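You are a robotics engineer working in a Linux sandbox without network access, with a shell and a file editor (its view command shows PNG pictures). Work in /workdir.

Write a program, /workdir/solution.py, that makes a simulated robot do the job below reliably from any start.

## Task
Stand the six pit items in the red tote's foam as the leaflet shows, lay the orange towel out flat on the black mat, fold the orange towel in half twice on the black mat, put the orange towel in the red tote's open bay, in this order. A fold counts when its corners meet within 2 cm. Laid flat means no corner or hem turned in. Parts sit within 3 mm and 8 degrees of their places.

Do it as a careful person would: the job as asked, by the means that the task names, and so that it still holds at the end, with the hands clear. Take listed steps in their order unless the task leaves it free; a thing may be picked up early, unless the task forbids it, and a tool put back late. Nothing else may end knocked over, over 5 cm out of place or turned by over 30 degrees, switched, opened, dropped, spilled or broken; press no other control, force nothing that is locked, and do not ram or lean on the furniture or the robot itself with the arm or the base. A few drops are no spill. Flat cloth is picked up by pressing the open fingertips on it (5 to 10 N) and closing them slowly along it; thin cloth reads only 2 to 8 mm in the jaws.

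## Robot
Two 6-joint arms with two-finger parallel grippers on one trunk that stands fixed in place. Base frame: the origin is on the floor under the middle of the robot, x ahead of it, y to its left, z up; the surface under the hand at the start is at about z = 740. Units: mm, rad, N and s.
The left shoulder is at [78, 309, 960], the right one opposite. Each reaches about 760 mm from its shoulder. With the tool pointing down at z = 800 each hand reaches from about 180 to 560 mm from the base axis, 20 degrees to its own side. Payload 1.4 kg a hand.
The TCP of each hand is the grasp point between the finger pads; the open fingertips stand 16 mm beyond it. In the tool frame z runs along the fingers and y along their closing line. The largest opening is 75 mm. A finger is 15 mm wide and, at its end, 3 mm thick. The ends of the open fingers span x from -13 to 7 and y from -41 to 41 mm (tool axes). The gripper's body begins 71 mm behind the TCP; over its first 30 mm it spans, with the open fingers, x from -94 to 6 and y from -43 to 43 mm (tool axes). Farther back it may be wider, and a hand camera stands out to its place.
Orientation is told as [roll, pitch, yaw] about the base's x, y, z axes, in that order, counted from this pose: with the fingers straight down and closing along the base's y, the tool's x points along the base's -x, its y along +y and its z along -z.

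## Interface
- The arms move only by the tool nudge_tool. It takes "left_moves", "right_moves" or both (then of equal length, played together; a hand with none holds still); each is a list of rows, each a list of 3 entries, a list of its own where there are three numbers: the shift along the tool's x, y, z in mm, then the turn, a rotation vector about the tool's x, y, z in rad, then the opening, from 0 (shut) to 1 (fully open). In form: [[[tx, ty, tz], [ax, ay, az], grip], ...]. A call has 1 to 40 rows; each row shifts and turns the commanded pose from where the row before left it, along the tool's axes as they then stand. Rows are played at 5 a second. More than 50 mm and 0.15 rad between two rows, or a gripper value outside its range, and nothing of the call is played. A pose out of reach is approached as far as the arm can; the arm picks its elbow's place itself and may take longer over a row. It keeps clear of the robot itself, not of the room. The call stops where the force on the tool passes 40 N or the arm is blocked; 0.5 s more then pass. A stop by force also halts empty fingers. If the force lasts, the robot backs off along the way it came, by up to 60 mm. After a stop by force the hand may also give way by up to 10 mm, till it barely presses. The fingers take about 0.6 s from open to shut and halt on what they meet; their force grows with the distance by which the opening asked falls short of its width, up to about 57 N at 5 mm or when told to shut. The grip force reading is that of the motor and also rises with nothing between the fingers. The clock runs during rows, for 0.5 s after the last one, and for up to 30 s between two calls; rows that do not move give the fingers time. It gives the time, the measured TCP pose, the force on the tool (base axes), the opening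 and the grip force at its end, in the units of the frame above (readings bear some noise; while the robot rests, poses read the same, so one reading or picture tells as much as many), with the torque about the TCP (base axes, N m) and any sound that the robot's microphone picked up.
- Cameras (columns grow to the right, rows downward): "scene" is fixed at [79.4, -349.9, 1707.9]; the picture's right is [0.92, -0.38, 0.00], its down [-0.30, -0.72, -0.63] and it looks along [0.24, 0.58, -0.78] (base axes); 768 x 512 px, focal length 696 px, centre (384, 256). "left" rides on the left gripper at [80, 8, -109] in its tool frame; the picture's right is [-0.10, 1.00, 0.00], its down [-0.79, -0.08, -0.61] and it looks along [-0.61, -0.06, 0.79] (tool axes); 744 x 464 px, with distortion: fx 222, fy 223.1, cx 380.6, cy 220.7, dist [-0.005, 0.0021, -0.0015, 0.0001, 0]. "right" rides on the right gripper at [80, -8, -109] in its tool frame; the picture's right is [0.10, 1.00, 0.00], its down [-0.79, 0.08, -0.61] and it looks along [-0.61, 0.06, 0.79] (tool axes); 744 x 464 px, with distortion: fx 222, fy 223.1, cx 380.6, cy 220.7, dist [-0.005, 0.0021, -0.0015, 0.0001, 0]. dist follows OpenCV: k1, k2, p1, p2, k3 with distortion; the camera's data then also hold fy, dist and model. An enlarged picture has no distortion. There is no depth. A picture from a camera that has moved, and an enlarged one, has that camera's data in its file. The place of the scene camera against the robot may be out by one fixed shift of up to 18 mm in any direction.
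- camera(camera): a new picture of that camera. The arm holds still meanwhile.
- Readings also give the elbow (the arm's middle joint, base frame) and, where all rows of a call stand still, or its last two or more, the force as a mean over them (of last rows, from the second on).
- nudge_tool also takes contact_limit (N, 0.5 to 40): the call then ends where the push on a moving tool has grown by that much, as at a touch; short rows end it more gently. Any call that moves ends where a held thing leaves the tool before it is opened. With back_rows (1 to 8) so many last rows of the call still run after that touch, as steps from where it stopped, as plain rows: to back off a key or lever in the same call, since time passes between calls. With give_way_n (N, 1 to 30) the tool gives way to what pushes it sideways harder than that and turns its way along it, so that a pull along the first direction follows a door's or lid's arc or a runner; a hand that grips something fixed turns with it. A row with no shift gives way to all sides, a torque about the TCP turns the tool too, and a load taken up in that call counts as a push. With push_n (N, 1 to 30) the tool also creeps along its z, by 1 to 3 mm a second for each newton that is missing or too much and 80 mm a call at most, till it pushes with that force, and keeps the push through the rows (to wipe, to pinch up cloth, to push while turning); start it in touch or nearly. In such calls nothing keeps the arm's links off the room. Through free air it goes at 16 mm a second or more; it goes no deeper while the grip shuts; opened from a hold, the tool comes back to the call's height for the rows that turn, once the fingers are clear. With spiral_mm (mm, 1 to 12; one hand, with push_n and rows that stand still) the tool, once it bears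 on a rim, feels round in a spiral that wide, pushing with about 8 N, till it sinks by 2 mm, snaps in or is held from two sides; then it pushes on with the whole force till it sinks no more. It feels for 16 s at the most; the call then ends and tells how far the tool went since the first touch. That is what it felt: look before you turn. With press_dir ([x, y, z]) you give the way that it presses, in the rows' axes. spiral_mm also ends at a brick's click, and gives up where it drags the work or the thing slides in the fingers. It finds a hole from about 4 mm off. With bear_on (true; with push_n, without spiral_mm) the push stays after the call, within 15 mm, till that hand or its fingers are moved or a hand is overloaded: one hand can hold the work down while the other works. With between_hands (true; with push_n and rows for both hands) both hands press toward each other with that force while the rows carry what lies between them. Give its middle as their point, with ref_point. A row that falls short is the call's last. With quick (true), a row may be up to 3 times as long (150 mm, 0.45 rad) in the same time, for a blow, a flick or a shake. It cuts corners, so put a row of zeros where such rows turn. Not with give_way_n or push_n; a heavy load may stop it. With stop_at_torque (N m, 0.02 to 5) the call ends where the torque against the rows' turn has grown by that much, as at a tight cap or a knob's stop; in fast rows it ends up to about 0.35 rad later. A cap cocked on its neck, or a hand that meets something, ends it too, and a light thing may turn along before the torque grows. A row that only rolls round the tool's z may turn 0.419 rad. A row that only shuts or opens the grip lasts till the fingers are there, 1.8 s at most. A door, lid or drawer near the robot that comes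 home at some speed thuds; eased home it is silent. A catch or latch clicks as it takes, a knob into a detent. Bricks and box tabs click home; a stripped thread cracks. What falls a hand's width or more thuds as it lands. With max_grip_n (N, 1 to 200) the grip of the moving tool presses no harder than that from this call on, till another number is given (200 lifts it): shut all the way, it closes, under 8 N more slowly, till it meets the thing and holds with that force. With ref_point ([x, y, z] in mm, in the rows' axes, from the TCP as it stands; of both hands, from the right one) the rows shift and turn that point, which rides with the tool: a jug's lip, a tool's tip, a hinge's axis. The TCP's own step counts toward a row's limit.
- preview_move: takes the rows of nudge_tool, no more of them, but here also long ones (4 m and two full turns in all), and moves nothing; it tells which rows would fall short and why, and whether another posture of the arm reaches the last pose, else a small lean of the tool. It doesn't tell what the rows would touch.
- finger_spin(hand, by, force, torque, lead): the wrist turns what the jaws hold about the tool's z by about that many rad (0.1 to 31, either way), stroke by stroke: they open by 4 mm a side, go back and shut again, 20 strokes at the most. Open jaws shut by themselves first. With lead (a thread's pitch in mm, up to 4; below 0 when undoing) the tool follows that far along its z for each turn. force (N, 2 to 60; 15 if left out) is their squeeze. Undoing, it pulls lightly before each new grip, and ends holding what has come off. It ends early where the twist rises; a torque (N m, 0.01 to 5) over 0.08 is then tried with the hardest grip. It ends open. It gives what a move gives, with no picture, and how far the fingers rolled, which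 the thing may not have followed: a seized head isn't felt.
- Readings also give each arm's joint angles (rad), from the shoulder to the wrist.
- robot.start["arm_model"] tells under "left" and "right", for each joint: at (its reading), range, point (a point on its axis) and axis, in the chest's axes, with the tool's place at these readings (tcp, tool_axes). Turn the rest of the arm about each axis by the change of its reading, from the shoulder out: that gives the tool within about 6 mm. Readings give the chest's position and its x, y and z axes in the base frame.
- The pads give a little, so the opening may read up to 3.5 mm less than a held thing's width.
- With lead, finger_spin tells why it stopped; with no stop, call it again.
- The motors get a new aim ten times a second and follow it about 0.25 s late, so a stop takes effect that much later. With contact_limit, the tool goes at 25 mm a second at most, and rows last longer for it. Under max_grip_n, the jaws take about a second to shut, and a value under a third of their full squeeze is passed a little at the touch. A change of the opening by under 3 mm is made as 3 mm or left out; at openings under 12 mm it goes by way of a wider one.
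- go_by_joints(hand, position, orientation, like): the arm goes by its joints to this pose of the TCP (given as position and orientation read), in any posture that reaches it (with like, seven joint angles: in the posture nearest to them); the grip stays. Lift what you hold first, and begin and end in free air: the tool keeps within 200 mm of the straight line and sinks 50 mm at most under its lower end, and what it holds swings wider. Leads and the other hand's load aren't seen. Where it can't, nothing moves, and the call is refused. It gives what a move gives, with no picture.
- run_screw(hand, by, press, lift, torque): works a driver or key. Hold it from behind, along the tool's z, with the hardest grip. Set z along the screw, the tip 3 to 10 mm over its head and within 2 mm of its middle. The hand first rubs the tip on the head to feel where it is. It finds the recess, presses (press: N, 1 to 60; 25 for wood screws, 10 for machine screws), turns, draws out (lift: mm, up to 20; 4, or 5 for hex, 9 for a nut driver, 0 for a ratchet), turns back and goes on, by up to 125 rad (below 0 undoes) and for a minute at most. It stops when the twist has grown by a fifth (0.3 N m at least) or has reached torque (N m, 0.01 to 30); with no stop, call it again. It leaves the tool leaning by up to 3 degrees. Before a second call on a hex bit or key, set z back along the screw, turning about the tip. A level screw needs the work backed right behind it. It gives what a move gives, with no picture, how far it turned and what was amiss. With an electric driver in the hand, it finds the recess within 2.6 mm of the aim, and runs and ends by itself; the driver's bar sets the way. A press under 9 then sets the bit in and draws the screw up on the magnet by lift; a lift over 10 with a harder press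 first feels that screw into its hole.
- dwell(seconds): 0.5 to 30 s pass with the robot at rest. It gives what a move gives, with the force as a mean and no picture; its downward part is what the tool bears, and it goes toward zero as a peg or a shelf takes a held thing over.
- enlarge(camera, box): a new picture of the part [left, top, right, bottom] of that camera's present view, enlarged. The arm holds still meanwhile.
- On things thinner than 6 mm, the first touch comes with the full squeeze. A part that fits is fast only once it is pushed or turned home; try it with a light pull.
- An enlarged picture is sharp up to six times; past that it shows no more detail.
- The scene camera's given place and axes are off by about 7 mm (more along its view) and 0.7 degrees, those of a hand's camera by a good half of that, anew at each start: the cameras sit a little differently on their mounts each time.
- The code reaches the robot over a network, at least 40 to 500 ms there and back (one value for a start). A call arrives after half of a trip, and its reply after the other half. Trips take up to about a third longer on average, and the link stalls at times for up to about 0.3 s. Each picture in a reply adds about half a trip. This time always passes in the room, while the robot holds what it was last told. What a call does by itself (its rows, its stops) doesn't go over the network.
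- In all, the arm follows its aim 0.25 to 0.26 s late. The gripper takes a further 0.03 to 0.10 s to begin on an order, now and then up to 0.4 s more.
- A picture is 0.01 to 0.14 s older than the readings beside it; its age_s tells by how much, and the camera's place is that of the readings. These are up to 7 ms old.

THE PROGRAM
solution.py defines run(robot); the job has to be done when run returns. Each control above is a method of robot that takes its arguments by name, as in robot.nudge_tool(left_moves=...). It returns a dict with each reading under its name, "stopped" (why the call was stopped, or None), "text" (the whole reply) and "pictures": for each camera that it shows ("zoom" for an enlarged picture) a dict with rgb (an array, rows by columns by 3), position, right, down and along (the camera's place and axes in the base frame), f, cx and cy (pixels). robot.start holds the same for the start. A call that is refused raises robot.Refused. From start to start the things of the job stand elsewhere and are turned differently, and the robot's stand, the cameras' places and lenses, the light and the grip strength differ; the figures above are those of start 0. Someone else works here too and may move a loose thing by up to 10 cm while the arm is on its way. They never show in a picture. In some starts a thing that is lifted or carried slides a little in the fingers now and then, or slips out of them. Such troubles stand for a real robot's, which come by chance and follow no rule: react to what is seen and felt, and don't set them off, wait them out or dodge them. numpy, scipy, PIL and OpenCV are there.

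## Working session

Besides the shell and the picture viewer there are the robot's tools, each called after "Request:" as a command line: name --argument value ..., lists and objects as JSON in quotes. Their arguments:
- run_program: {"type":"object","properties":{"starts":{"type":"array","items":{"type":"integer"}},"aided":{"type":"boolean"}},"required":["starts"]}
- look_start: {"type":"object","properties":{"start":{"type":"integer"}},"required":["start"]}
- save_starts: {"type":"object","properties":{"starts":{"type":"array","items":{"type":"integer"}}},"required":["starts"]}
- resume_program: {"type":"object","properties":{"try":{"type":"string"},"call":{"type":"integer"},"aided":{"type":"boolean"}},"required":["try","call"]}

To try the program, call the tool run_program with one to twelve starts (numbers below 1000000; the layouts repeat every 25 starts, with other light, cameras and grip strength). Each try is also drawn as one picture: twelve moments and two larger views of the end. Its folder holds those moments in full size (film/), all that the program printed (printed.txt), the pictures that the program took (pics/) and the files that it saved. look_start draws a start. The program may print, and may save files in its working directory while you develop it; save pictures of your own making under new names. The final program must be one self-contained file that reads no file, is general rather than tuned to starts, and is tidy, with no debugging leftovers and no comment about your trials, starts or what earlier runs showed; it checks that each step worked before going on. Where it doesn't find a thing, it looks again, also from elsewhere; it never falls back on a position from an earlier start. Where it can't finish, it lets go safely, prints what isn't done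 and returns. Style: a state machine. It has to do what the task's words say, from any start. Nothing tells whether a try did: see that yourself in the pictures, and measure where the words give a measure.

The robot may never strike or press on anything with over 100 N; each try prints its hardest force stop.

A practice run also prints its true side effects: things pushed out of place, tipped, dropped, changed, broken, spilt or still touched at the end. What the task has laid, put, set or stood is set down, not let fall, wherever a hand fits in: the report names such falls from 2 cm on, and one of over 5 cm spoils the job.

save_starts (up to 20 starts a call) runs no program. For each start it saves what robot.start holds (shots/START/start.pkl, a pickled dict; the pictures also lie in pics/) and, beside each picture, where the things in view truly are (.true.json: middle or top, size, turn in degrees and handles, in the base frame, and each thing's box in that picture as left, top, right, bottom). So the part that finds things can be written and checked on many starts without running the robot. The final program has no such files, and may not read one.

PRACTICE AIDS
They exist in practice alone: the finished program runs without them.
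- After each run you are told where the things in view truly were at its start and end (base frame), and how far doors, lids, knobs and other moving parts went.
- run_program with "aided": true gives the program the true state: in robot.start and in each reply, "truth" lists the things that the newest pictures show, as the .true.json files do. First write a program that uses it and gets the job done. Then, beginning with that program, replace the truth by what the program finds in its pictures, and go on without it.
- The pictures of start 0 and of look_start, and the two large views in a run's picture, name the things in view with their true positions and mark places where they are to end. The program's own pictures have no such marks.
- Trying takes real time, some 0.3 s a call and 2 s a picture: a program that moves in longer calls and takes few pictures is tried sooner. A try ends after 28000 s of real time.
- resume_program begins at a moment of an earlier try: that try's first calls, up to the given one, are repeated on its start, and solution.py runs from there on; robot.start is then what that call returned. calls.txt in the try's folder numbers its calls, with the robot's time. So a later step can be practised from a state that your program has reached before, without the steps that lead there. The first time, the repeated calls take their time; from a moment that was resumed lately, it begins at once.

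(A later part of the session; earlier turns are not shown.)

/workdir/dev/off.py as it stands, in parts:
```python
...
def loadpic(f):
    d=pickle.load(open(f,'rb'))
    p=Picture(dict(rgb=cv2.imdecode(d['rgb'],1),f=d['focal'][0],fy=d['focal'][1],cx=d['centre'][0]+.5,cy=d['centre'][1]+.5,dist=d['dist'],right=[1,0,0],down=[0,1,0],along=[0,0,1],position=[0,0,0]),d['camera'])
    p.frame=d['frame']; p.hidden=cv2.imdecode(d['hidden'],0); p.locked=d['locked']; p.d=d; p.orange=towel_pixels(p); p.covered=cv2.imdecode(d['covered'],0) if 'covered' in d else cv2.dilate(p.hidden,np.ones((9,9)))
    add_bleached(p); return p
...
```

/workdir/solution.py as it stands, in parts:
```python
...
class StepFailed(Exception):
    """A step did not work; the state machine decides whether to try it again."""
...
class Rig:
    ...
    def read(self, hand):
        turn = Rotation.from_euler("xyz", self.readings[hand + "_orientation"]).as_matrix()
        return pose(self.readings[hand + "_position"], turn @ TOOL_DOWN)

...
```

```bash
cd /workdir/dev; cat t_mk2.py | head -60; sed -n 1,80p mock.py
```

```text
"""mock.py run steps : plays the Folder on a kinematic robot with recorded pictures"""
from off import *
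import re,collections,traceback
class Refused(Exception): pass
class Mock:
    Refused=Refused
    def __init__(s,rig): s.rig=rig; s.T={h:rig.read(h) for h in HANDS}; s.w={h:0. for h in HANDS}; s.has={h:False for h in HANDS}; s.rng=np.random.default_rng(int(sys.argv[3]))
    def reply(s,stopped=None):
        r=dict(stopped=stopped,text='')
        for h in HANDS:
            q=solve_joints(h,s.T[h])[0]; r[h+'_position']=s.T[h][:3,3]; r[h+'_orientation']=Rotation.from_matrix(s.T[h][:3,:3]@TOOL_DOWN).as_euler('xyz'); r[h+'_gripper_width']=s.w[h]; r[h+'_joint angles']=np.insert(q,2,0); r[h+'_wrist_force']=[0,0,0]
        return r
    def nudge_tool(s,quick=False,**k):
        for h in HANDS:
            for t,a,g in k.get(h+'_moves',()):
                assert length(np.array(t))<=50*(1+2*quick)+1e-6 and length(np.array(a))<=.15*(1+2*quick)+1e-6 and 0<=g<=1,(t,a,g)
                s.T[h]=s.T[h]@pose(t,from_rotvec(np.array(a))); w=g*75
                if w>7: s.has[h]=False
                elif s.w[h]>7 and (s.rig.calibration.base@s.T[h])[2,3]<40 and s.rng.random()<.9: s.has[h]=s.rng.choice([4.,4.,4.,6.,6.,6.9])
                s.w[h]=max(w,s.has[h])
            if s.has[h] and s.rng.random()<.015: s.has[h]=False; s.w[h]=0.; return s.reply('the held thing left the tool')
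        return s.reply()
    def dwell(s,**k): return s.reply()
    def go_by_joints(s,hand,position,orientation,like):
        s.T[hand]=pose(position,Rotation.from_euler('xyz',orientation).as_matrix()@TOOL_DOWN); return s.reply()
run=sys.argv[1]; pools=collections.defaultdict(list); cam=None
for r in glob.glob('/workdir/runs/08[478]*/log.txt'):
    for l in open(r):
        m=re.match(r'\s*\[(\d+)\] enlarge',l)
        if l.startswith('STATE'): cam=None; st=l.split()[1]
        if m and cam is None: cam=m[1]
        if l.startswith('  BOX') and cam:
            sh=float(l.split()[1]); pools[st if st!='check_folds' else 2 if sh>.35 else 4].append(glob.glob(r[:-7]+f'p{int(cam):03d}_*')[0]); pools['inspect']+=pools['inspect'][-1:]*4*(sh>.9)
rig,p=rig_at(run+'/'+str(min(int(re.search(r'/p(\d+)_',f)[1]) for f in glob.glob(f'/workdir/runs/{run}/p1??_*.pkl'))))
rig.calibration.move_tote([0,-388,0]); seat_all(rig); rig.robot=M=Mock(rig)
for h in HANDS: M.T[h]=rig.calibration.reading_for(h,rig.rest_pose(h)); rig.aim[h]=M.T[h]
rig.readings.update(M.reply()); F=Folder(rig); cur=[None]
rig.look=lambda *a,**k:cur[0]
def stretch():
    w=M.rng.choice([215,335,335,450]); F.cloth.sweep({h:[[-40,0,410]+SIDE[h]*w/2*F.cloth.leftward()] for h in HANDS}); return F.cloth.span()
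F.cloth.stretch=stretch
F.begin()
for folds in (1,2,1,2):
    F.folds=folds; F.place=np.zeros(2); cur[0]=loadpic(M.rng.choice(pools[F.layers])); keepn=Spread.is_neat; Spread.is_neat=lambda *a,**k:False
    state=F.check_folds; out=[]
    for i in range(5):
        out.append(state.__name__)
        if out[-1]=='inspect': break
        try: state=state()
        except StepFailed as e: out.append(f'<{e}>'); state=F.recover
    Spread.is_neat=keepn; print(out)
    for h in HANDS: rig.let_go(h)
    F.spreader.kept={}
for k in range(2):
    F.folds=2; F.place=np.zeros(2); cur[0]=loadpic(M.rng.choice(pools[4])); state=F.check_folds; out=[]
    for i in range(4):
        out.append(state.__name__)
        try: state=state()
        except StepFailed as e: out.append(f'<{e}>'); state=F.recover
    print(out)
"""mock.py run steps : plays the Folder on a kinematic robot with recorded pictures"""
from off import *
import re,collections,traceback
class Refused(Exception): pass
class Mock:
    Refused=Refused
    def __init__(s,rig): s.rig=rig; s.T={h:rig.read(h) for h in HANDS}; s.w={h:0. for h in HANDS}; s.has={h:False for h in HANDS}; s.rng=np.random.default_rng(int(sys.argv[3]))
    def reply(s,stopped=None):
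        r=dict(stopped=stopped,text='')
        for h in HANDS:
            q=solve_joints(h,s.T[h])[0]; r[h+'_position']=s.T[h][:3,3]; r[h+'_orientation']=Rotation.from_matrix(s.T[h][:3,:3]@TOOL_DOWN).as_euler('xyz'); r[h+'_gripper_width']=s.w[h]; r[h+'_joint angles']=np.insert(q,2,0); r[h+'_wrist_force']=[0,0,0]
        return r
    def nudge_tool(s,quick=False,**k):
        for h in HANDS:
            for t,a,g in k.get(h+'_moves',()):
                assert length(np.array(t))<=50*(1+2*quick)+1e-6 and length(np.array(a))<=.15*(1+2*quick)+1e-6 and 0<=g<=1,(t,a,g)
                s.T[h]=s.T[h]@pose(t,from_rotvec(np.array(a))); w=g*75
                if w>7: s.has[h]=False
                elif s.w[h]>7 and (s.rig.calibration.base@s.T[h])[2,3]<40 and s.rng.random()<.9: s.has[h]=s.rng.choice([4.,4.,4.,6.,6.,6.9])
                s.w[h]=max(w,s.has[h])
            if s.has[h] and s.rng.random()<.015: s.has[h]=False; s.w[h]=0.; return s.reply('the held thing left the tool')
        return s.reply()
    def dwell(s,**k): return s.reply()
    def go_by_joints(s,hand,position,orientation,like):
        s.T[hand]=pose(position,Rotation.from_euler('xyz',orientation).as_matrix()@TOOL_DOWN); return s.reply()
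run=sys.argv[1]; pools=collections.defaultdict(list); cam=None
for r in glob.glob('/workdir/runs/08[478]*/log.txt'):
    for l in open(r):
        m=re.match(r'\s*\[(\d+)\] enlarge',l)
        if l.startswith('STATE'): cam=None; st=l.split()[1]
        if m and cam is None: cam=m[1]
        if l.startswith('  BOX') and cam:
            sh=float(l.split()[1]); pools[st if st!='check_folds' else 2 if sh>.35 else 4].append(glob.glob(r[:-7]+f'p{int(cam):03d}_*')[0]); pools['inspect']+=pools['inspect'][-1:]*4*(sh>.9)
rig,p=rig_at(run+'/'+str(min(int(re.search(r'/p(\d+)_',f)[1]) for f in glob.glob(f'/workdir/runs/{run}/p1??_*.pkl'))))
rig.calibration.move_tote([0,-388,0]); seat_all(rig); rig.robot=M=Mock(rig)
for h in HANDS: M.T[h]=rig.calibration.reading_for(h,rig.rest_pose(h)); rig.aim[h]=M.T[h]
rig.readings.update(M.reply()); F=Folder(rig); cur=[None]
rig.look=lambda *a,**k:cur[0]
def stretch():
    w=M.rng.choice([215,335,335,450]); F.cloth.sweep({h:[[-40,0,410]+SIDE[h]*w/2*F.cloth.leftward()] for h in HANDS}); return F.cloth.span()
F.cloth.stretch=stretch
state=F.begin; out=[]
for i in range(int(sys.argv[2])):
    n=state.__name__; out.append(n)
    if n in('inspect','check_folds','check_bay'): cur[0]=loadpic(M.rng.choice(pools[F.layers if n=='check_folds' else n]))
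    if n=='find_mates': cur[0]=loadpic(M.rng.choice(pools[2]))
    try: state=state()
    except StepFailed as e: out.append(f'<{str(e)[:40]}>'); state=F.recover
    except Exception: print(traceback.format_exc()[-900:]); state=F.recover
    if state is None: F.folds=0; F.done=False; state=F.begin
print(run,dict(collections.Counter(out)))
```

```bash
cd /workdir/dev; python3 - <<'EOF'
s=open('t_mk2.py').read()
s=s[:s.index("for folds in (1,2,1,2):")]
s+='''
cur[0]=loadpic(M.rng.choice(pools[2])); F.folds=1; F.place=np.zeros(2)
def sv(*a,**k): raise StepFailed("not in sight")
F.cloth.survey=sv
state=F.check_folds; out=[]
for i in range(16):
    out.append(state.__name__)
    try: state=state()
    except StepFailed as e: out.append(f'<{e}>'); state=F.recover
print(out)
'''
open('t_mk3.py','w').write(s)
EOF
timeout 250 python3 t_mk3.py 087_start126 1 2 2>&1 | tail -12 | cut -c1-700; python3 build.py final; wc ../solution.py; grep -n "truth\|print(\|open(" ../solution.py | cut -c1-150; python3 -c "import ast;ast.parse(open('/workdir/solution.py').read())"; cp -r ../src ../old/src092
```

```text
['check_folds', '<not in sight>', 'recover', 'check_folds', '<not in sight>', 'recover', 'inspect', '<not in sight>', 'recover', 'inspect', '<not in sight>', 'recover', 'inspect', 'fetch_back', 'trail', 'inspect', '<not in sight>', 'recover', 'inspect', '<not in sight>', 'recover', 'inspect', '<not in sight>']
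  2963  18003 156114 ../solution.py
2942:            print(f"Setback: {failure}.")
2951:            print(f"Setback: {failure}.")
2963:    print("Not done: " + "; ".join(undone) + "." if undone else "The pit kit is packed.")
```

Request:
run_program --starts '[225,226,227,228,229,230,231,232,233,234,235,236]' --aided false

```text
start 225: the program ran to its end; ended at 726 s after 403 calls; force stops 0; side effects: none; picture: runs/092_start225/film.png
truly, at the start (base frame, mm): yellow oil bottle middle [277.0, 306.0, 781.0], turned 70.0 degrees; blue cleaner bottle middle [281.0, 365.0, 778.0], turned -3.0 degrees; clear wheel tube middle [353.0, 208.0, 766.0], turned -60.0 degrees; green battery tin middle [374.0, 275.0, 759.0], turned 177.0 degrees; purple step gauge middle [484.0, 342.0, 756.0], turned -124.0 degrees; pink grease pot middle [277.0, 222.0, 759.0], turned 105.0 degrees; orange towel middle [374.0, 511.0, 767.0], its own corners [[292.0, 547.0, 745.0], [392.0, 441.0, 745.0], [311.0, 493.0, 765.0], [467.0, 610.0, 750.0]], 22% lying open; black mat top [385.0, 410.0, 742.0], turned -90.0 degrees; red tote's open bay top [422.0, 20.0, 744.0], turned -90.0 degrees; red tote middle [375.0, 20.0, 754.0], turned -90.0 degrees; black motor box middle [290.0, -220.0, 758.0], turned 7.0 degrees; shipping label middle [458.0, -255.0, 815.0], turned -90.0 degrees; yellow wheel box middle [298.0, -295.0, 755.0], turned -4.0 degrees; label feeder middle [496.0, -255.0, 777.0], turned -90.0 degrees; pit kit leaflet middle [678.0, 169.0, 873.0], turned -95.0 degrees
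truly, at the end (base frame, mm): clear wheel tube middle [262.0, 10.0, 778.0], turned -105.0 degrees; green battery tin middle [263.0, -56.0, 771.0], turned 90.0 degrees; purple step gauge middle [303.0, 57.0, 768.0], turned -89.0 degrees; pink grease pot middle [305.0, -37.0, 771.0], turned 58.0 degrees; orange towel middle [444.0, 23.0, 756.0], its own corners [[394.0, 127.0, 752.0], [407.0, 135.0, 760.0], [397.0, 119.0, 768.0], [396.0, 129.0, 747.0]], 26% lying open; black mat top [385.0, 410.0, 742.0], turned -90.0 degrees; red tote's open bay top [429.0, 23.0, 744.0], turned -90.0 degrees; red tote middle [382.0, 22.0, 754.0], turned -90.0 degrees; pit kit leaflet middle [678.0, 169.0, 873.0], turned -95.0 degrees; white shell box middle [345.0, -380.0, 774.0], turned 0.0 degrees; yellow wheel box middle [298.0, -295.0, 755.0], turned -4.0 degrees; brown carton left bottom flap middle [295.0, -525.0, 748.0], turned to 0.0 degrees (shut 90.0, open 0.0); black motor box middle [290.0, -220.0, 758.0], turned 7.0 degrees; brown carton front bottom flap middle [291.0, -560.0, 742.0], turned to 0.0 degrees (shut 90.0, open 0.0); shipping label middle [458.0, -255.0, 815.0], turned -90.0 degrees; brown carton left wall middle [380.0, -525.0, 748.0], turned to 2.0 degrees (shut 90.0, open 0.0)
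truly, parts that move: brown carton left bottom flap turns from 90 (shut) to 0 (open) degrees: 0 at the start, 0 to 0 on the way, 0 at the end; brown carton front bottom flap turns from 90 (shut) to 0 (open) degrees: 0 at the start, 0 to 0 on the way, 0 at the end; brown carton left wall turns from 90 (shut) to 0 (open) degrees: 2 at the start, 2 to 2 on the way, 2 at the end; brown carton left top flap turns from 90 (shut) to 0 (open) degrees: 0 at the start, 0 to 0 on the way, 0 at the end
The pit kit is packed.

start 226: the program ran to its end; ended at 1363 s after 793 calls; force stops 0; side effects: none; picture: runs/092_start226/film.png
truly, at the start (base frame, mm): yellow oil bottle middle [413.0, 93.0, 781.0], turned 48.0 degrees; blue cleaner bottle middle [525.0, 49.0, 778.0], turned -31.0 degrees; clear wheel tube middle [455.0, 0.0, 766.0], turned -134.0 degrees; green battery tin middle [492.0, 180.0, 759.0], turned -11.0 degrees; purple step gauge middle [408.0, 18.0, 756.0], turned -91.0 degrees; pink grease pot middle [289.0, 36.0, 759.0], turned -20.0 degrees; orange towel middle [433.0, 266.0, 767.0], its own corners [[349.0, 308.0, 745.0], [451.0, 195.0, 745.0], [368.0, 248.0, 761.0], [529.0, 362.0, 749.0]], 22% lying open; black mat top [435.0, 160.0, 742.0], turned -90.0 degrees; red tote's open bay top [471.0, -230.0, 744.0], turned -90.0 degrees; black motor box middle [340.0, -470.0, 758.0], turned 7.0 degrees; yellow wheel box middle [348.0, -545.0, 755.0], turned -4.0 degrees; shipping label middle [508.0, -505.0, 815.0], turned -90.0 degrees; red tote middle [425.0, -230.0, 754.0], turned -90.0 degrees; white shell box middle [395.0, -630.0, 774.0], turned 0.0 degrees; label feeder middle [546.0, -505.0, 777.0], turned -90.0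 degrees; brown carton left bottom flap middle [345.0, -775.0, 748.0], turned to 0.0 degrees (shut 90.0, open 0.0)
truly, at the end (base frame, mm): yellow oil bottle middle [306.0, -141.0, 793.0], turned 106.0 degrees; blue cleaner bottle middle [305.0, -191.0, 790.0], turned -62.0 degrees; clear wheel tube middle [304.0, -244.0, 778.0], turned -165.0 degrees; purple step gauge middle [346.0, -199.0, 768.0], turned -91.0 degrees; pink grease pot middle [345.0, -293.0, 771.0], turned -82.0 degrees; orange towel middle [463.0, -239.0, 757.0], its own corners [[407.0, -141.0, 747.0], [404.0, -143.0, 766.0], [406.0, -139.0, 761.0], [411.0, -137.0, 751.0]], 26% lying open; black mat top [435.0, 160.0, 742.0], turned -90.0 degrees; red tote's open bay top [470.0, -236.0, 744.0], turned -91.0 degrees; red tote middle [424.0, -235.0, 754.0], turned -91.0 degrees; shipping label middle [508.0, -505.0, 815.0], turned -90.0 degrees; label feeder middle [546.0, -505.0, 777.0], turned -90.0 degrees; black motor box middle [340.0, -470.0, 758.0], turned 7.0 degrees; yellow wheel box middle [348.0, -545.0, 755.0], turned -4.0 degrees; pit kit leaflet middle [790.0, -152.0, 873.0], turned -96.0 degrees; white shell box middle [395.0, -630.0, 774.0], turned 0.0 degrees
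truly, parts that move: brown carton left bottom flap turns from 90 (shut) to 0 (open) degrees: 0 at the start, 0 to 0 on the way, 0 at the end
Setback: the corners of the fold do not meet.
The pit kit is packed.

start 227: the program ran to its end; ended at 888 s after 548 calls; force stops 0; side effects: none; picture: runs/092_start227/film.png
truly, at the start (base frame, mm): yellow oil bottle middle [331.0, 50.0, 781.0], turned -98.0 degrees; blue cleaner bottle middle [533.0, 77.0, 778.0], turned 140.0 degrees; clear wheel tube middle [435.0, 94.0, 766.0], turned -50.0 degrees; green battery tin middle [536.0, 157.0, 759.0], turned -40.0 degrees; purple step gauge middle [372.0, 60.0, 756.0], turned -88.0 degrees; pink grease pot middle [284.0, -58.0, 759.0], turned 54.0 degrees; orange towel middle [460.0, 268.0, 768.0], its own corners [[373.0, 310.0, 745.0], [477.0, 198.0, 745.0], [396.0, 250.0, 769.0], [551.0, 367.0, 746.0]], 22% lying open; black mat top [435.0, 160.0, 742.0], turned -90.0 degrees; red tote's open bay top [471.0, -230.0, 744.0], turned -90.0 degrees; red tote middle [425.0, -230.0, 754.0], turned -90.0 degrees
truly, at the end (base frame, mm): yellow oil bottle middle [306.0, -138.0, 793.0], turned -115.0 degrees; blue cleaner bottle middle [305.0, -188.0, 790.0], turned 109.0 degrees; clear wheel tube middle [305.0, -242.0, 778.0], turned -65.0 degrees; green battery tin middle [304.0, -307.0, 771.0], turned 90.0 degrees; purple step gauge middle [347.0, -195.0, 768.0], turned -90.0 degrees; pink grease pot middle [347.0, -289.0, 771.0], turned 13.0 degrees; orange towel middle [459.0, -230.0, 756.0], its own corners [[398.0, -134.0, 747.0], [399.0, -139.0, 766.0], [403.0, -127.0, 757.0], [397.0, -131.0, 752.0]], 26% lying open;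 black mat top [435.0, 160.0, 742.0], turned -90.0 degrees; red tote's open bay top [471.0, -231.0, 744.0], turned -90.0 degrees; red tote middle [425.0, -231.0, 754.0], turned -90.0 degrees; black motor box middle [340.0, -470.0, 758.0], turned 7.0 degrees; shipping label middle [508.0, -505.0, 815.0], turned -90.0 degrees; label feeder middle [546.0, -505.0, 777.0], turned -90.0 degrees; yellow wheel box middle [348.0, -545.0, 755.0], turned -4.0 degrees; white shell box middle [395.0, -630.0, 774.0], turned 0.0 degrees; pit kit leaflet middle [797.0, -78.0, 873.0], turned -89.0 degrees
truly, parts that move: second window sash turns from 0 (shut) to 80 (open) degrees: 0 at the start, 0 to 0 on the way, 0 at the end
Setback: the purple step gauge sits badly in the fingers.
The pit kit is packed.

start 228: the program ran to its end; ended at 877 s after 480 calls; force stops 0; side effects: none; picture: runs/092_start228/film.png
truly, at the start (base frame, mm): yellow oil bottle middle [509.0, 101.0, 781.0], turned -39.0 degrees; blue cleaner bottle middle [441.0, 123.0, 778.0], turned 15.0 degrees; clear wheel tube middle [567.0, 47.0, 766.0], turned -61.0 degrees; green battery tin middle [308.0, 168.0, 759.0], turned 118.0 degrees; purple step gauge middle [334.0, -5.0, 756.0], turned 116.0 degrees; pink grease pot middle [354.0, 104.0, 759.0], turned -4.0 degrees; orange towel middle [467.0, 226.0, 769.0], its own corners [[385.0, 270.0, 745.0], [477.0, 152.0, 745.0], [413.0, 222.0, 804.0], [565.0, 315.0, 745.0]], 21% lying open; black mat top [435.0, 160.0, 742.0], turned -90.0 degrees; red tote's open bay top [471.0, -230.0, 744.0], turned -90.0 degrees; red tote middle [425.0, -230.0, 754.0], turned -90.0 degrees
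truly, at the end (base frame, mm): yellow oil bottle middle [303.0, -130.0, 793.0], turned -104.0 degrees; blue cleaner bottle middle [302.0, -180.0, 790.0], turned -166.0 degrees; clear wheel tube middle [301.0, -234.0, 778.0], turned -107.0 degrees; green battery tin middle [298.0, -299.0, 771.0], turned -91.0 degrees; purple step gauge middle [344.0, -188.0, 768.0], turned -92.0 degrees; pink grease pot middle [341.0, -283.0, 771.0], turned -50.0 degrees; orange towel middle [471.0, -230.0, 756.0], its own corners [[416.0, -128.0, 747.0], [413.0, -138.0, 765.0], [422.0, -128.0, 759.0], [417.0, -127.0, 753.0]], 26% lying open; black mat top [435.0, 160.0, 742.0], turned -90.0 degrees; red tote's open bay top [467.0, -227.0, 744.0], turned -92.0 degrees; red tote middle [420.0, -225.0, 754.0], turned -92.0 degrees; shipping label middle [508.0, -505.0, 815.0], turned -90.0 degrees; label feeder middle [546.0, -505.0, 777.0], turned -90.0 degrees; black motor box middle [340.0, -470.0, 758.0], turned 7.0 degrees; pit kit leaflet middle [739.0, -164.0, 873.0], turned -87.0 degrees; yellow wheel box middle [348.0, -545.0, 755.0], turned -4.0 degrees; white shell box middle [395.0, -630.0, 774.0], turned 0.0 degrees
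truly, parts that move: second window sash turns from 0 (shut) to 80 (open) degrees: 0 at the start, 0 to 0 on the way, 0 at the end
Setback: the left hand does not get the towel's corner.
The pit kit is packed.

start 229: the program ran to its end; ended at 916 s after 519 calls; force stops 0; side effects: none; picture: runs/092_start229/film.png
truly, at the start (base frame, mm): yellow oil bottle middle [398.0, 262.0, 781.0], turned 93.0 degrees; blue cleaner bottle middle [275.0, 307.0, 778.0], turned -126.0 degrees; clear wheel tube middle [500.0, 234.0, 766.0], turned -123.0 degrees; green battery tin middle [432.0, 339.0, 759.0], turned 46.0 degrees; purple step gauge middle [295.0, 365.0, 756.0], turned 3.0 degrees; pink grease pot middle [347.0, 231.0, 759.0], turned -23.0 degrees; orange towel middle [374.0, 512.0, 767.0], its own corners [[292.0, 547.0, 745.0], [391.0, 441.0, 745.0], [310.0, 493.0, 765.0], [466.0, 610.0, 750.0]], 22% lying open; black mat top [385.0, 410.0, 742.0], turned -90.0 degrees; red tote's open bay top [421.0, 20.0, 744.0], turned -90.0 degrees; shipping label middle [458.0, -255.0, 815.0], turned -90.0 degrees; white shell box middle [345.0, -380.0, 774.0], turned 0.0 degrees; label feeder middle [496.0, -255.0, 777.0], turned -90.0 degrees; yellow wheel box middle [298.0, -295.0, 755.0], turned -4.0 degrees; black motor box middle [290.0, -220.0, 758.0], turned 7.0 degrees; brown carton left wall middle [380.0, -525.0, 748.0], turned to 2.0 degrees (shut 90.0, open 0.0); brown carton left top flap middle [465.0, -525.0, 748.0], turned to 0.0 degrees (shut 90.0, open 0.0)
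truly, at the end (base frame, mm): yellow oil bottle middle [257.0, 111.0, 793.0], turned 76.0 degrees; blue cleaner bottle middle [256.0, 60.0, 790.0], turned -175.0 degrees; clear wheel tube middle [255.0, 6.0, 778.0], turned -170.0 degrees; green battery tin middle [253.0, -60.0, 771.0], turned -92.0 degrees; purple step gauge middle [298.0, 53.0, 768.0], turned -92.0 degrees; pink grease pot middle [295.0, -43.0, 771.0], turned -115.0 degrees; orange towel middle [428.0, 12.0, 756.0], its own corners [[382.0, 117.0, 753.0], [385.0, 115.0, 759.0], [380.0, 113.0, 765.0], [376.0, 117.0, 747.0]], 26% lying open; black mat top [385.0, 410.0, 742.0], turned -90.0 degrees; red tote's open bay top [421.0, 13.0, 744.0], turned -92.0 degrees; red tote middle [375.0, 15.0, 754.0], turned -92.0 degrees; white shell box middle [345.0, -380.0, 774.0], turned 0.0 degrees; pit kit leaflet middle [677.0, 166.0, 873.0], turned -87.0 degrees; yellow wheel box middle [298.0, -295.0, 755.0], turned -4.0 degrees; brown carton left bottom flap middle [295.0, -525.0, 748.0], turned to 0.0 degrees (shut 90.0, open 0.0); black motor box middle [290.0, -220.0, 758.0], turned 7.0 degrees; brown carton front bottom flap middle [291.0, -560.0, 742.0], turned to 0.0 degrees (shut 90.0, open 0.0)
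truly, parts that move: brown carton left wall turns from 90 (shut) to 0 (open) degrees: 2 at the start, 2 to 2 on the way, 2 at the end; brown carton left top flap turns from 90 (shut) to 0 (open) degrees: 0 at the start, 0 to 0 on the way, 0 at the end; brown carton left bottom flap turns from 90 (shut) to 0 (open) degrees: 0 at the start, 0 to 0 on the way, 0 at the end; brown carton front bottom flap turns from 90 (shut) to 0 (open) degrees: 0 at the start, 0 to 0 on the way, 0 at the end; second window handle turns from 0 (shut) to 90 (open) degrees: 0 at the start, 0 to 0 on the way, 0 at the end
The pit kit is packed.

start 230: the program ran to its end; ended at 1046 s after 603 calls; force stops 0; side effects: none; picture: runs/092_start230/film.png
truly, at the start (base frame, mm): yellow oil bottle middle [489.0, 16.0, 781.0], turned 135.0 degrees; blue cleaner bottle middle [486.0, 103.0, 778.0], turned 135.0 degrees; clear wheel tube middle [395.0, -11.0, 766.0], turned -113.0 degrees; green battery tin middle [326.0, -44.0, 759.0], turned -143.0 degrees; purple step gauge middle [586.0, 17.0, 756.0], turned -87.0 degrees; pink grease pot middle [435.0, 102.0, 759.0], turned -92.0 degrees; orange towel middle [397.0, 260.0, 768.0], its own corners [[314.0, 300.0, 745.0], [415.0, 189.0, 746.0], [336.0, 245.0, 766.0], [493.0, 356.0, 753.0]], 22% lying open; black mat top [435.0, 160.0, 742.0], turned -90.0 degrees; red tote's open bay top [471.0, -230.0, 744.0], turned -90.0 degrees; black motor box middle [340.0, -470.0, 758.0], turned 7.0 degrees; yellow wheel box middle [348.0, -545.0, 755.0], turned -4.0 degrees; shipping label middle [508.0, -505.0, 815.0], turned -90.0 degrees; red tote middle [425.0, -230.0, 754.0], turned -90.0 degrees; white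 shell box middle [395.0, -630.0, 774.0], turned 0.0 degrees; label feeder middle [546.0, -505.0, 777.0], turned -90.0 degrees; brown carton left bottom flap middle [345.0, -775.0, 748.0], turned to 0.0 degrees (shut 90.0, open 0.0)
truly, at the end (base frame, mm): yellow oil bottle middle [310.0, -142.0, 793.0], turned -125.0 degrees; blue cleaner bottle middle [307.0, -191.0, 790.0], turned 99.0 degrees; clear wheel tube middle [305.0, -246.0, 778.0], turned -147.0 degrees; purple step gauge middle [348.0, -202.0, 768.0], turned -93.0 degrees; orange towel middle [470.0, -252.0, 757.0], its own corners [[409.0, -157.0, 747.0], [410.0, -157.0, 768.0], [414.0, -151.0, 758.0], [412.0, -154.0, 752.0]], 26% lying open; black mat top [435.0, 160.0, 742.0], turned -90.0 degrees; red tote's open bay top [472.0, -242.0, 744.0], turned -93.0 degrees; shipping label middle [508.0, -505.0, 815.0], turned -90.0 degrees; label feeder middle [546.0, -505.0, 777.0], turned -90.0 degrees; red tote middle [425.0, -240.0, 754.0], turned -93.0 degrees; pit kit leaflet middle [792.0, -123.0, 873.0], turned -95.0 degrees; carton leaflet middle [749.0, -710.0, 873.0], turned -90.0 degrees
truly, parts that move: brown carton left bottom flap turns from 90 (shut) to 0 (open) degrees: 0 at the start, 0 to 0 on the way, 0 at the end; second window sash turns from 0 (shut) to 80 (open) degrees: 0 at the start, 0 to 0 on the way, 0 at the end
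The pit kit is packed.

start 231: the program ran to its end; ended at 1255 s after 658 calls; force stops 0; side effects: none; picture: runs/092_start231/film.png
truly, at the start (base frame, mm): yellow oil bottle middle [468.0, -137.0, 781.0], turned 44.0 degrees; blue cleaner bottle middle [479.0, -77.0, 778.0], turned -105.0 degrees; clear wheel tube middle [402.0, -82.0, 766.0], turned -17.0 degrees; green battery tin middle [443.0, -27.0, 759.0], turned -45.0 degrees; purple step gauge middle [341.0, -36.0, 756.0], turned 45.0 degrees; pink grease pot middle [556.0, -104.0, 759.0], turned -19.0 degrees; orange towel middle [626.0, 98.0, 767.0], its own corners [[593.0, 181.0, 745.0], [589.0, 35.0, 745.0], [568.0, 129.0, 765.0], [761.0, 102.0, 750.0]], 22% lying open; black mat top [562.0, 18.0, 742.0], turned -135.0 degrees; red tote's open bay top [312.0, -284.0, 744.0], turned -135.0 degrees; red tote middle [279.0, -251.0, 754.0], turned -135.0 degrees; pit kit leaflet middle [575.0, -389.0, 873.0], turned -131.0 degrees; shipping label middle [144.0, -504.0, 815.0], turned -135.0 degrees; label feeder middle [171.0, -531.0, 777.0], turned -135.0 degrees
truly, at the end (base frame, mm): yellow oil bottle middle [287.0, -116.0, 793.0], turned -31.0 degrees; blue cleaner bottle middle [252.0, -153.0, 790.0], turned -105.0 degrees; clear wheel tube middle [214.0, -191.0, 778.0], turned 103.0 degrees; green battery tin middle [168.0, -238.0, 771.0], turned -135.0 degrees; purple step gauge middle [277.0, -186.0, 768.0], turned -135.0 degrees; pink grease pot middle [210.0, -254.0, 771.0], turned 75.0 degrees; orange towel middle [335.0, -296.0, 756.0], its own corners [[344.0, -181.0, 748.0], [341.0, -186.0, 765.0], [350.0, -184.0, 763.0], [348.0, -180.0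, 753.0]], 26% lying open; black mat top [562.0, 18.0, 742.0], turned -135.0 degrees; red tote's open bay top [341.0, -299.0, 744.0], turned -135.0 degrees; red tote middle [308.0, -267.0, 754.0], turned -135.0 degrees; shipping label middle [144.0, -504.0, 815.0], turned -135.0 degrees; label feeder middle [171.0, -531.0, 777.0], turned -135.0 degrees; pit kit leaflet middle [575.0, -389.0, 873.0], turned -131.0 degrees; white shell box middle [-25.0, -513.0, 774.0], turned -45.0 degrees
The pit kit is packed.

start 232: the program ran to its end; ended at 777 s after 474 calls; force stops 1, the hardest at 40 N; side effects: none; picture: runs/092_start232/film.png
truly, at the start (base frame, mm): yellow oil bottle middle [562.0, 3.0, 781.0], turned 48.0 degrees; blue cleaner bottle middle [400.0, -24.0, 778.0], turned -173.0 degrees; clear wheel tube middle [499.0, 16.0, 766.0], turned -129.0 degrees; green battery tin middle [350.0, 51.0, 759.0], turned 110.0 degrees; purple step gauge middle [543.0, -47.0, 756.0], turned 12.0 degrees; pink grease pot middle [416.0, 111.0, 759.0], turned 163.0 degrees; orange towel middle [433.0, 267.0, 768.0], its own corners [[349.0, 310.0, 745.0], [449.0, 196.0, 746.0], [369.0, 251.0, 767.0], [530.0, 360.0, 749.0]], 22% lying open; black mat top [435.0, 160.0, 742.0], turned -90.0 degrees; red tote's open bay top [471.0, -230.0, 744.0], turned -90.0 degrees; black motor box middle [340.0, -470.0, 758.0], turned 7.0 degrees; yellow wheel box middle [348.0, -545.0, 755.0], turned -4.0 degrees; shipping label middle [508.0, -505.0, 815.0], turned -90.0 degrees; white shell box middle [395.0, -630.0, 774.0], turned 0.0 degrees; red tote middle [425.0, -230.0, 754.0], turned -90.0 degrees; label feeder middle [546.0, -505.0,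 777.0], turned -90.0 degrees; brown carton left bottom flap middle [345.0, -775.0, 748.0], turned to 0.0 degrees (shut 90.0, open 0.0)
truly, at the end (base frame, mm): blue cleaner bottle middle [306.0, -181.0, 790.0], turned 172.0 degrees; clear wheel tube middle [306.0, -234.0, 778.0], turned -38.0 degrees; green battery tin middle [305.0, -300.0, 771.0], turned -90.0 degrees; purple step gauge middle [347.0, -188.0, 768.0], turned -90.0 degrees; pink grease pot middle [348.0, -283.0, 771.0], turned 99.0 degrees; orange towel middle [471.0, -224.0, 756.0], its own corners [[412.0, -126.0, 751.0], [407.0, -125.0, 756.0], [405.0, -134.0, 766.0], [410.0, -130.0, 747.0]], 27% lying open; black mat top [435.0, 160.0, 742.0], turned -90.0 degrees; red tote's open bay top [472.0, -223.0, 744.0], turned -90.0 degrees; red tote middle [426.0, -223.0, 754.0], turned -90.0 degrees; shipping label middle [508.0, -505.0, 815.0], turned -90.0 degrees; label feeder middle [546.0, -505.0, 777.0], turned -90.0 degrees; black motor box middle [340.0, -470.0, 758.0], turned 7.0 degrees; yellow wheel box middle [348.0, -545.0, 755.0], turned -4.0 degrees; pit kit leaflet middle [783.0, -91.0, 873.0], turned -91.0 degrees; white shell box middle [395.0, -630.0, 774.0], turned 0.0 degrees
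truly, parts that move: brown carton left bottom flap turns from 90 (shut) to 0 (open) degrees: 0 at the start, 0 to 0 on the way, 0 at the end; second window sash turns from 0 (shut) to 80 (open) degrees: 0 at the start, 0 to 0 on the way, 0 at the end
The pit kit is packed.

start 233: the program ran to its end; ended at 790 s after 433 calls; force stops 0; side effects: none; picture: runs/092_start233/film.png
truly, at the start (base frame, mm): yellow oil bottle middle [395.0, 5.0, 781.0], turned -61.0 degrees; blue cleaner bottle middle [443.0, -21.0, 778.0], turned 70.0 degrees; clear wheel tube middle [310.0, -39.0, 766.0], turned -48.0 degrees; green battery tin middle [407.0, 69.0, 759.0], turned 157.0 degrees; purple step gauge middle [303.0, 96.0, 756.0], turned 81.0 degrees; pink grease pot middle [367.0, -51.0, 759.0], turned -149.0 degrees; orange towel middle [443.0, 260.0, 768.0], its own corners [[365.0, 308.0, 745.0], [454.0, 188.0, 745.0], [376.0, 246.0, 767.0], [547.0, 346.0, 749.0]], 22% lying open; black mat top [435.0, 160.0, 742.0], turned -90.0 degrees; red tote's open bay top [471.0, -230.0, 744.0], turned -90.0 degrees; black motor box middle [340.0, -470.0, 758.0], turned 7.0 degrees; yellow wheel box middle [348.0, -545.0, 755.0], turned -4.0 degrees; shipping label middle [508.0, -505.0, 815.0], turned -90.0 degrees; red tote middle [425.0, -230.0, 754.0], turned -90.0 degrees; white shell box middle [395.0, -630.0, 774.0], turned 0.0 degrees; label feeder middle [546.0, -505.0, 777.0], turned -90.0 degrees; brown carton left bottom flap middle [345.0, -775.0, 748.0], turned to 0.0 degrees (shut 90.0, open 0.0)
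truly, at the end (base frame, mm): yellow oil bottle middle [305.0, -137.0, 793.0], turned -78.0 degrees; blue cleaner bottle middle [304.0, -188.0, 790.0], turned 67.0 degrees; clear wheel tube middle [304.0, -242.0, 778.0], turned -77.0 degrees; green battery tin middle [304.0, -307.0, 771.0], turned 90.0 degrees; purple step gauge middle [346.0, -195.0, 768.0], turned -90.0 degrees; pink grease pot middle [346.0, -290.0, 771.0], turned 153.0 degrees; orange towel middle [470.0, -231.0, 756.0], its own corners [[401.0, -144.0, 767.0], [409.0, -136.0, 747.0], [412.0, -132.0, 753.0], [405.0, -130.0, 760.0]], 27% lying open; black mat top [435.0, 160.0, 742.0], turned -90.0 degrees; red tote's open bay top [471.0, -230.0, 744.0], turned -90.0 degrees; red tote middle [424.0, -230.0, 754.0], turned -90.0 degrees; shipping label middle [508.0, -505.0, 815.0], turned -90.0 degrees; black motor box middle [340.0, -470.0, 758.0], turned 7.0 degrees; label feeder middle [546.0, -505.0, 777.0], turned -90.0 degrees; yellow wheel box middle [348.0, -545.0, 755.0], turned -4.0 degrees; pit kit leaflet middle [756.0, -141.0, 873.0], turned -97.0 degrees; white shell box middle [395.0, -630.0, 774.0], turned 0.0 degrees
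truly, parts that move: brown carton left bottom flap turns from 90 (shut) to 0 (open) degrees: 0 at the start, 0 to 0 on the way, 0 at the end
The pit kit is packed.

start 234: the program ran to its end; ended at 1243 s after 763 calls; force stops 0; side effects: none; picture: runs/092_start234/film.png
truly, at the start (base frame, mm): yellow oil bottle middle [516.0, -78.0, 781.0], turned 30.0 degrees; blue cleaner bottle middle [446.0, -113.0, 778.0], turned -125.0 degrees; clear wheel tube middle [436.0, 63.0, 766.0], turned 22.0 degrees; green battery tin middle [528.0, -18.0, 759.0], turned -42.0 degrees; purple step gauge middle [347.0, -32.0, 756.0], turned -122.0 degrees; pink grease pot middle [405.0, -61.0, 759.0], turned -141.0 degrees; orange towel middle [626.0, 98.0, 767.0], its own corners [[593.0, 181.0, 745.0], [589.0, 35.0, 745.0], [568.0, 129.0, 765.0], [761.0, 102.0, 750.0]], 22% lying open; black mat top [562.0, 18.0, 742.0], turned -135.0 degrees; red tote's open bay top [312.0, -284.0, 744.0], turned -135.0 degrees; red tote middle [279.0, -251.0, 754.0], turned -135.0 degrees
truly, at the end (base frame, mm): yellow oil bottle middle [288.0, -115.0, 793.0], turned 14.0 degrees; blue cleaner bottle middle [253.0, -150.0, 790.0], turned -138.0 degrees; clear wheel tube middle [215.0, -188.0, 778.0], turned -10.0 degrees; green battery tin middle [168.0, -235.0, 771.0], turned 45.0 degrees; purple step gauge middle [277.0, -184.0, 768.0], turned -135.0 degrees; pink grease pot middle [211.0, -252.0, 771.0], turned -127.0 degrees; orange towel middle [338.0, -288.0, 756.0], its own corners [[359.0, -167.0, 753.0], [352.0, -180.0, 768.0], [342.0, -187.0, 767.0], [359.0, -169.0, 747.0]], 27% lying open; black mat top [562.0, 18.0, 742.0], turned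 -135.0 degrees; red tote's open bay top [341.0, -297.0, 744.0], turned -135.0 degrees; red tote middle [308.0, -265.0, 754.0], turned -135.0 degrees; shipping label middle [144.0, -504.0, 815.0], turned -135.0 degrees; label feeder middle [171.0, -531.0, 777.0], turned -135.0 degrees; white shell box middle [-25.0, -513.0, 774.0], turned -45.0 degrees; pit kit leaflet middle [669.0, -394.0, 873.0], turned -132.0 degrees
Setback: the yellow oil bottle slipped.
Setback: the yellow oil bottle is not where it was seen.
Setback: the yellow oil bottle is not where it was seen.
Setback: the yellow oil bottle is not where it was seen.
Setback: the yellow oil bottle is not where it was seen.
Setback: the yellow oil bottle is not where it was seen.
Setback: the yellow oil bottle is not where it was seen.
Setback: the yellow oil bottle is not where it was seen.
Setback: the yellow oil bottle is not where it was seen.
Setback: the yellow oil bottle is not where it was seen.
Setback: the yellow oil bottle is not where it was seen.
Setback: the left arm fell short (stopped in row 8 (left hand): the held thing left the tool; the commanded pose is now the measured one).
Setback: the right hand does not get the towel's corner.
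Setback: the fingers got only the upper layer.
The pit kit is packed.

start 235: the program ran to its end; ended at 994 s after 592 calls; force stops 0; side effects: none; picture: runs/092_start235/film.png
truly, at the start (base frame, mm): yellow oil bottle middle [327.0, 294.0, 781.0], turned 131.0 degrees; blue cleaner bottle middle [484.0, 376.0, 778.0], turned 18.0 degrees; clear wheel tube middle [260.0, 295.0, 766.0], turned -177.0 degrees; green battery tin middle [311.0, 379.0, 759.0], turned 169.0 degrees; purple step gauge middle [478.0, 206.0, 756.0], turned 56.0 degrees; pink grease pot middle [434.0, 284.0, 759.0], turned 49.0 degrees; orange towel middle [374.0, 512.0, 767.0], its own corners [[292.0, 547.0, 745.0], [391.0, 441.0, 745.0], [310.0, 493.0, 765.0], [466.0, 610.0, 750.0]], 22% lying open; black mat top [385.0, 410.0, 742.0], turned -90.0 degrees; red tote's open bay top [421.0, 20.0, 744.0], turned -90.0 degrees; shipping label middle [458.0, -255.0, 815.0], turned -90.0 degrees; white shell box middle [345.0, -380.0, 774.0], turned 0.0 degrees; label feeder middle [496.0, -255.0, 777.0], turned -90.0 degrees; yellow wheel box middle [298.0, -295.0, 755.0], turned -4.0 degrees; black motor box middle [290.0, -220.0, 758.0], turned 7.0 degrees; brown carton left wall middle [380.0, -525.0, 748.0], turned to 2.0 degrees (shut 90.0, open 0.0); brown carton left top flap middle [465.0, -525.0, 748.0], turned to 0.0 degrees (shut 90.0, open 0.0)
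truly, at the end (base frame, mm): yellow oil bottle middle [260.0, 113.0, 793.0], turned 116.0 degrees; blue cleaner bottle middle [260.0, 64.0, 790.0], turned -43.0 degrees; clear wheel tube middle [260.0, 9.0, 778.0], turned 124.0 degrees; green battery tin middle [260.0, -56.0, 771.0], turned 90.0 degrees; purple step gauge middle [302.0, 55.0, 768.0], turned -90.0 degrees; pink grease pot middle [302.0, -38.0, 771.0], turned -15.0 degrees; orange towel middle [430.0, 21.0, 756.0], its own corners [[378.0, 120.0, 770.0], [379.0, 123.0, 747.0], [382.0, 126.0, 752.0], [375.0, 121.0, 761.0]], 26% lying open; black mat top [385.0, 410.0, 742.0], turned -90.0 degrees; red tote's open bay top [426.0, 21.0, 744.0], turned -90.0 degrees; red tote middle [380.0, 21.0, 754.0], turned -90.0 degrees; shipping label middle [458.0, -255.0, 815.0], turned -90.0 degrees; label feeder middle [496.0, -255.0, 777.0], turned -90.0 degrees; black motor box middle [290.0, -220.0, 758.0], turned 7.0 degrees; pit kit leaflet middle [730.0, 170.0, 873.0], turned -95.0 degrees; yellow wheel box middle [298.0, -295.0, 755.0], turned -4.0 degrees; white shell box middle [345.0, -380.0, 774.0], turned 0.0 degrees
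truly, parts that move: brown carton left wall turns from 90 (shut) to 0 (open) degrees: 2 at the start, 2 to 2 on the way, 2 at the end; brown carton left top flap turns from 90 (shut) to 0 (open) degrees: 0 at the start, 0 to 0 on the way, 0 at the end; brown carton left bottom flap turns from 90 (shut) to 0 (open) degrees: 0 at the start, 0 to 0 on the way, 0 at the end; brown carton front bottom flap turns from 90 (shut) to 0 (open) degrees: 0 at the start, 0 to 0 on the way, 0 at the end
The pit kit is packed.

start 236: the program ran to its end; ended at 1403 s after 789 calls; force stops 0; side effects: none; picture: runs/092_start236/film.png
truly, at the start (base frame, mm): yellow oil bottle middle [294.0, 328.0, 781.0], turned 159.0 degrees; blue cleaner bottle middle [474.0, 242.0, 778.0], turned -24.0 degrees; clear wheel tube middle [554.0, 192.0, 766.0], turned -65.0 degrees; green battery tin middle [415.0, 239.0, 759.0], turned -103.0 degrees; purple step gauge middle [330.0, 244.0, 756.0], turned 128.0 degrees; pink grease pot middle [476.0, 299.0, 759.0], turned -146.0 degrees; orange towel middle [374.0, 511.0, 767.0], its own corners [[292.0, 547.0, 745.0], [392.0, 441.0, 745.0], [311.0, 493.0, 765.0], [467.0, 610.0, 750.0]], 22% lying open; black mat top [385.0, 410.0, 742.0], turned -90.0 degrees; red tote's open bay top [422.0, 20.0, 744.0], turned -90.0 degrees; red tote middle [375.0, 20.0, 754.0], turned -90.0 degrees; black motor box middle [290.0, -220.0, 758.0], turned 7.0 degrees; shipping label middle [458.0, -255.0, 815.0], turned -90.0 degrees; yellow wheel box middle [298.0, -295.0, 755.0], turned -4.0 degrees; label feeder middle [496.0, -255.0, 777.0], turned -90.0 degrees
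truly, at the end (base frame, mm): yellow oil bottle middle [257.0, 107.0, 793.0], turned 140.0 degrees; blue cleaner bottle middle [255.0, 57.0, 790.0], turned -72.0 degrees; clear wheel tube middle [252.0, 3.0, 778.0], turned -128.0 degrees; green battery tin middle [249.0, -63.0, 771.0], turned 87.0 degrees; purple step gauge middle [296.0, 48.0, 768.0], turned -93.0 degrees; pink grease pot middle [291.0, -46.0, 771.0], turned 162.0 degrees; orange towel middle [423.0, -7.0, 756.0], its own corners [[362.0, 85.0, 752.0], [389.0, 108.0, 751.0], [386.0, 100.0, 747.0], [376.0, 93.0, 764.0]], 27% lying open; red tote's open bay top [418.0, 6.0, 744.0], turned -93.0 degrees; red tote middle [372.0, 9.0, 754.0], turned -93.0 degrees; pit kit leaflet middle [726.0, 153.0, 873.0], turned -94.0 degrees; white shell box middle [345.0, -380.0, 774.0], turned 0.0 degrees; yellow wheel box middle [298.0, -295.0, 755.0], turned -4.0 degrees; black motor box middle [290.0, -220.0, 758.0], turned 7.0 degrees; brown carton left bottom flap middle [295.0, -525.0, 748.0], turned to 0.0 degrees (shut 90.0, open 0.0); shipping label middle [458.0, -255.0, 815.0], turned -90.0 degrees; label feeder middle [496.0, -255.0, 777.0], turned -90.0 degrees
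truly, parts that move: brown carton left bottom flap turns from 90 (shut) to 0 (open) degrees: 0 at the start, 0 to 0 on the way, 0 at the end; brown carton front bottom flap turns from 90 (shut) to 0 (open) degrees: 0 at the start, 0 to 0 on the way, 0 at the end; brown carton left wall turns from 90 (shut) to 0 (open) degrees: 2 at the start, 2 to 2 on the way, 2 at the end; second window handle turns from 0 (shut) to 90 (open) degrees: 0 at the start, 0 to 0 on the way, 0 at the end; brown carton left top flap turns from 90 (shut) to 0 (open) degrees: 0 at the start, 0 to 0 on the way, 0 at the end; brown carton front top flap turns from 90 (shut) to 0 (open) degrees: 0 at the start, 0 to 0 on the way, 0 at the end
Setback: the left arm fell short (stopped in row 14 (left hand): the arm was blocked; the commanded pose is now the measured one).
The pit kit is packed.
```

```bash
cd /workdir/runs; ls 092_start236 092_start236/film; ls 092_start236/pics | wc -l; ls 092_start236/pics | tail -60 | tr '\n' ' '; tail -90 092_start236/calls.txt | cut -c1-170
```

```text
092_start236:
calls.txt
film
film.png
pics
printed.txt
solution.py

092_start236/film:
00_0s.png
01_40s.png
02_82s.png
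03_140s.png
04_222s.png
05_321s.png
06_507s.png
07_664s.png
08_824s.png
09_1020s.png
10_1193s.png
11_1403s.png
496
772_left.json 772_left.png 773_right.json 773_right.png 775_left.json 775_left.png 776_right.json 776_right.png 778_left.json 778_left.png 779_right.json 779_right.png 781_left.json 781_left.png 782_right.json 782_right.png 784_left.json 784_left.png 785_right.json 785_right.png 798_left.json 798_left.png 799_zoom.json 799_zoom.png 801_left.json 801_left.png 804_left.json 804_left.png 809_left.json 809_left.png 811_left.json 811_left.png 813_left.json 813_left.png 819_left.json 819_left.png 820_zoom.json 820_zoom.png 822_left.json 822_left.png 823_zoom.json 823_zoom.png 825_left.json 825_left.png 827_left.json 827_left.png 835_left.json 835_left.png 841_right.json 841_right.png 842_zoom.json 842_zoom.png 844_right.json 844_right.png 845_zoom.json 845_zoom.png 849_left.json 849_left.png 850_zoom.json 850_zoom.png 700 1262.1 s nudge_tool
701 1262.1 s camera
702 1263.5 s nudge_tool
703 1263.5 s camera
704 1264.9 s nudge_tool
705 1271.9 s nudge_tool
706 1275.0 s nudge_tool
707 1276.5 s dwell
708 1278.1 s nudge_tool
709 1280.2 s nudge_tool
710 1280.2 s camera
711 1280.6 s camera
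712 1282.6 s nudge_tool
713 1282.7 s camera
714 1283.1 s camera
715 1285.0 s nudge_tool
716 1285.1 s camera
717 1285.6 s camera
718 1287.5 s nudge_tool
719 1287.6 s camera
720 1288.0 s camera
721 1289.9 s nudge_tool
722 1290.2 s camera
723 1290.7 s camera
724 1292.5 s nudge_tool
725 1292.6 s camera
726 1293.1 s camera
727 1294.9 s nudge_tool
728 1295.9 s nudge_tool
729 1296.9 s nudge_tool
730 1304.8 s nudge_tool
731 1306.5 s nudge_tool
732 1307.5 s nudge_tool
733 1308.5 s nudge_tool
734 1309.4 s nudge_tool
735 1312.2 s nudge_tool
736 1313.5 s nudge_tool
737 1317.9 s nudge_tool
738 1320.2 s nudge_tool
739 1320.3 s camera
740 1320.8 s enlarge
741 1323.5 s nudge_tool
742 1323.6 s camera
743 1325.6 s nudge_tool
744 1325.6 s camera
745 1327.0 s nudge_tool
746 1328.0 s nudge_tool
747 1334.4 s nudge_tool
748 1338.7 s nudge_tool
749 1338.8 s camera
750 1341.4 s nudge_tool
751 1341.4 s camera
752 1343.4 s nudge_tool
753 1343.5 s camera
754 1345.3 s nudge_tool
755 1346.3 s nudge_tool
756 1348.3 s nudge_tool
757 1349.7 s nudge_tool
758 1351.9 s nudge_tool
759 1352.0 s camera
760 1352.5 s enlarge
761 1354.2 s nudge_tool
762 1354.3 s camera
763 1354.7 s enlarge
764 1359.5 s nudge_tool
765 1359.6 s camera
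766 1362.0 s nudge_tool
767 1362.0 s camera
768 1363.4 s nudge_tool
769 1364.4 s nudge_tool
770 1366.0 s nudge_tool
771 1368.6 s nudge_tool
772 1371.4 s nudge_tool
773 1373.0 s nudge_tool
774 1376.5 s nudge_tool
775 1376.6 s camera
776 1381.4 s nudge_tool
777 1383.4 s nudge_tool
778 1384.8 s nudge_tool
779 1388.6 s nudge_tool
780 1392.2 s nudge_tool
781 1392.3 s camera
782 1392.8 s enlarge
783 1394.5 s nudge_tool
784 1394.6 s camera
785 1395.2 s enlarge
786 1398.9 s nudge_tool
787 1402.5 s nudge_tool
788 1402.5 s camera
789 1403.0 s enlarge
```

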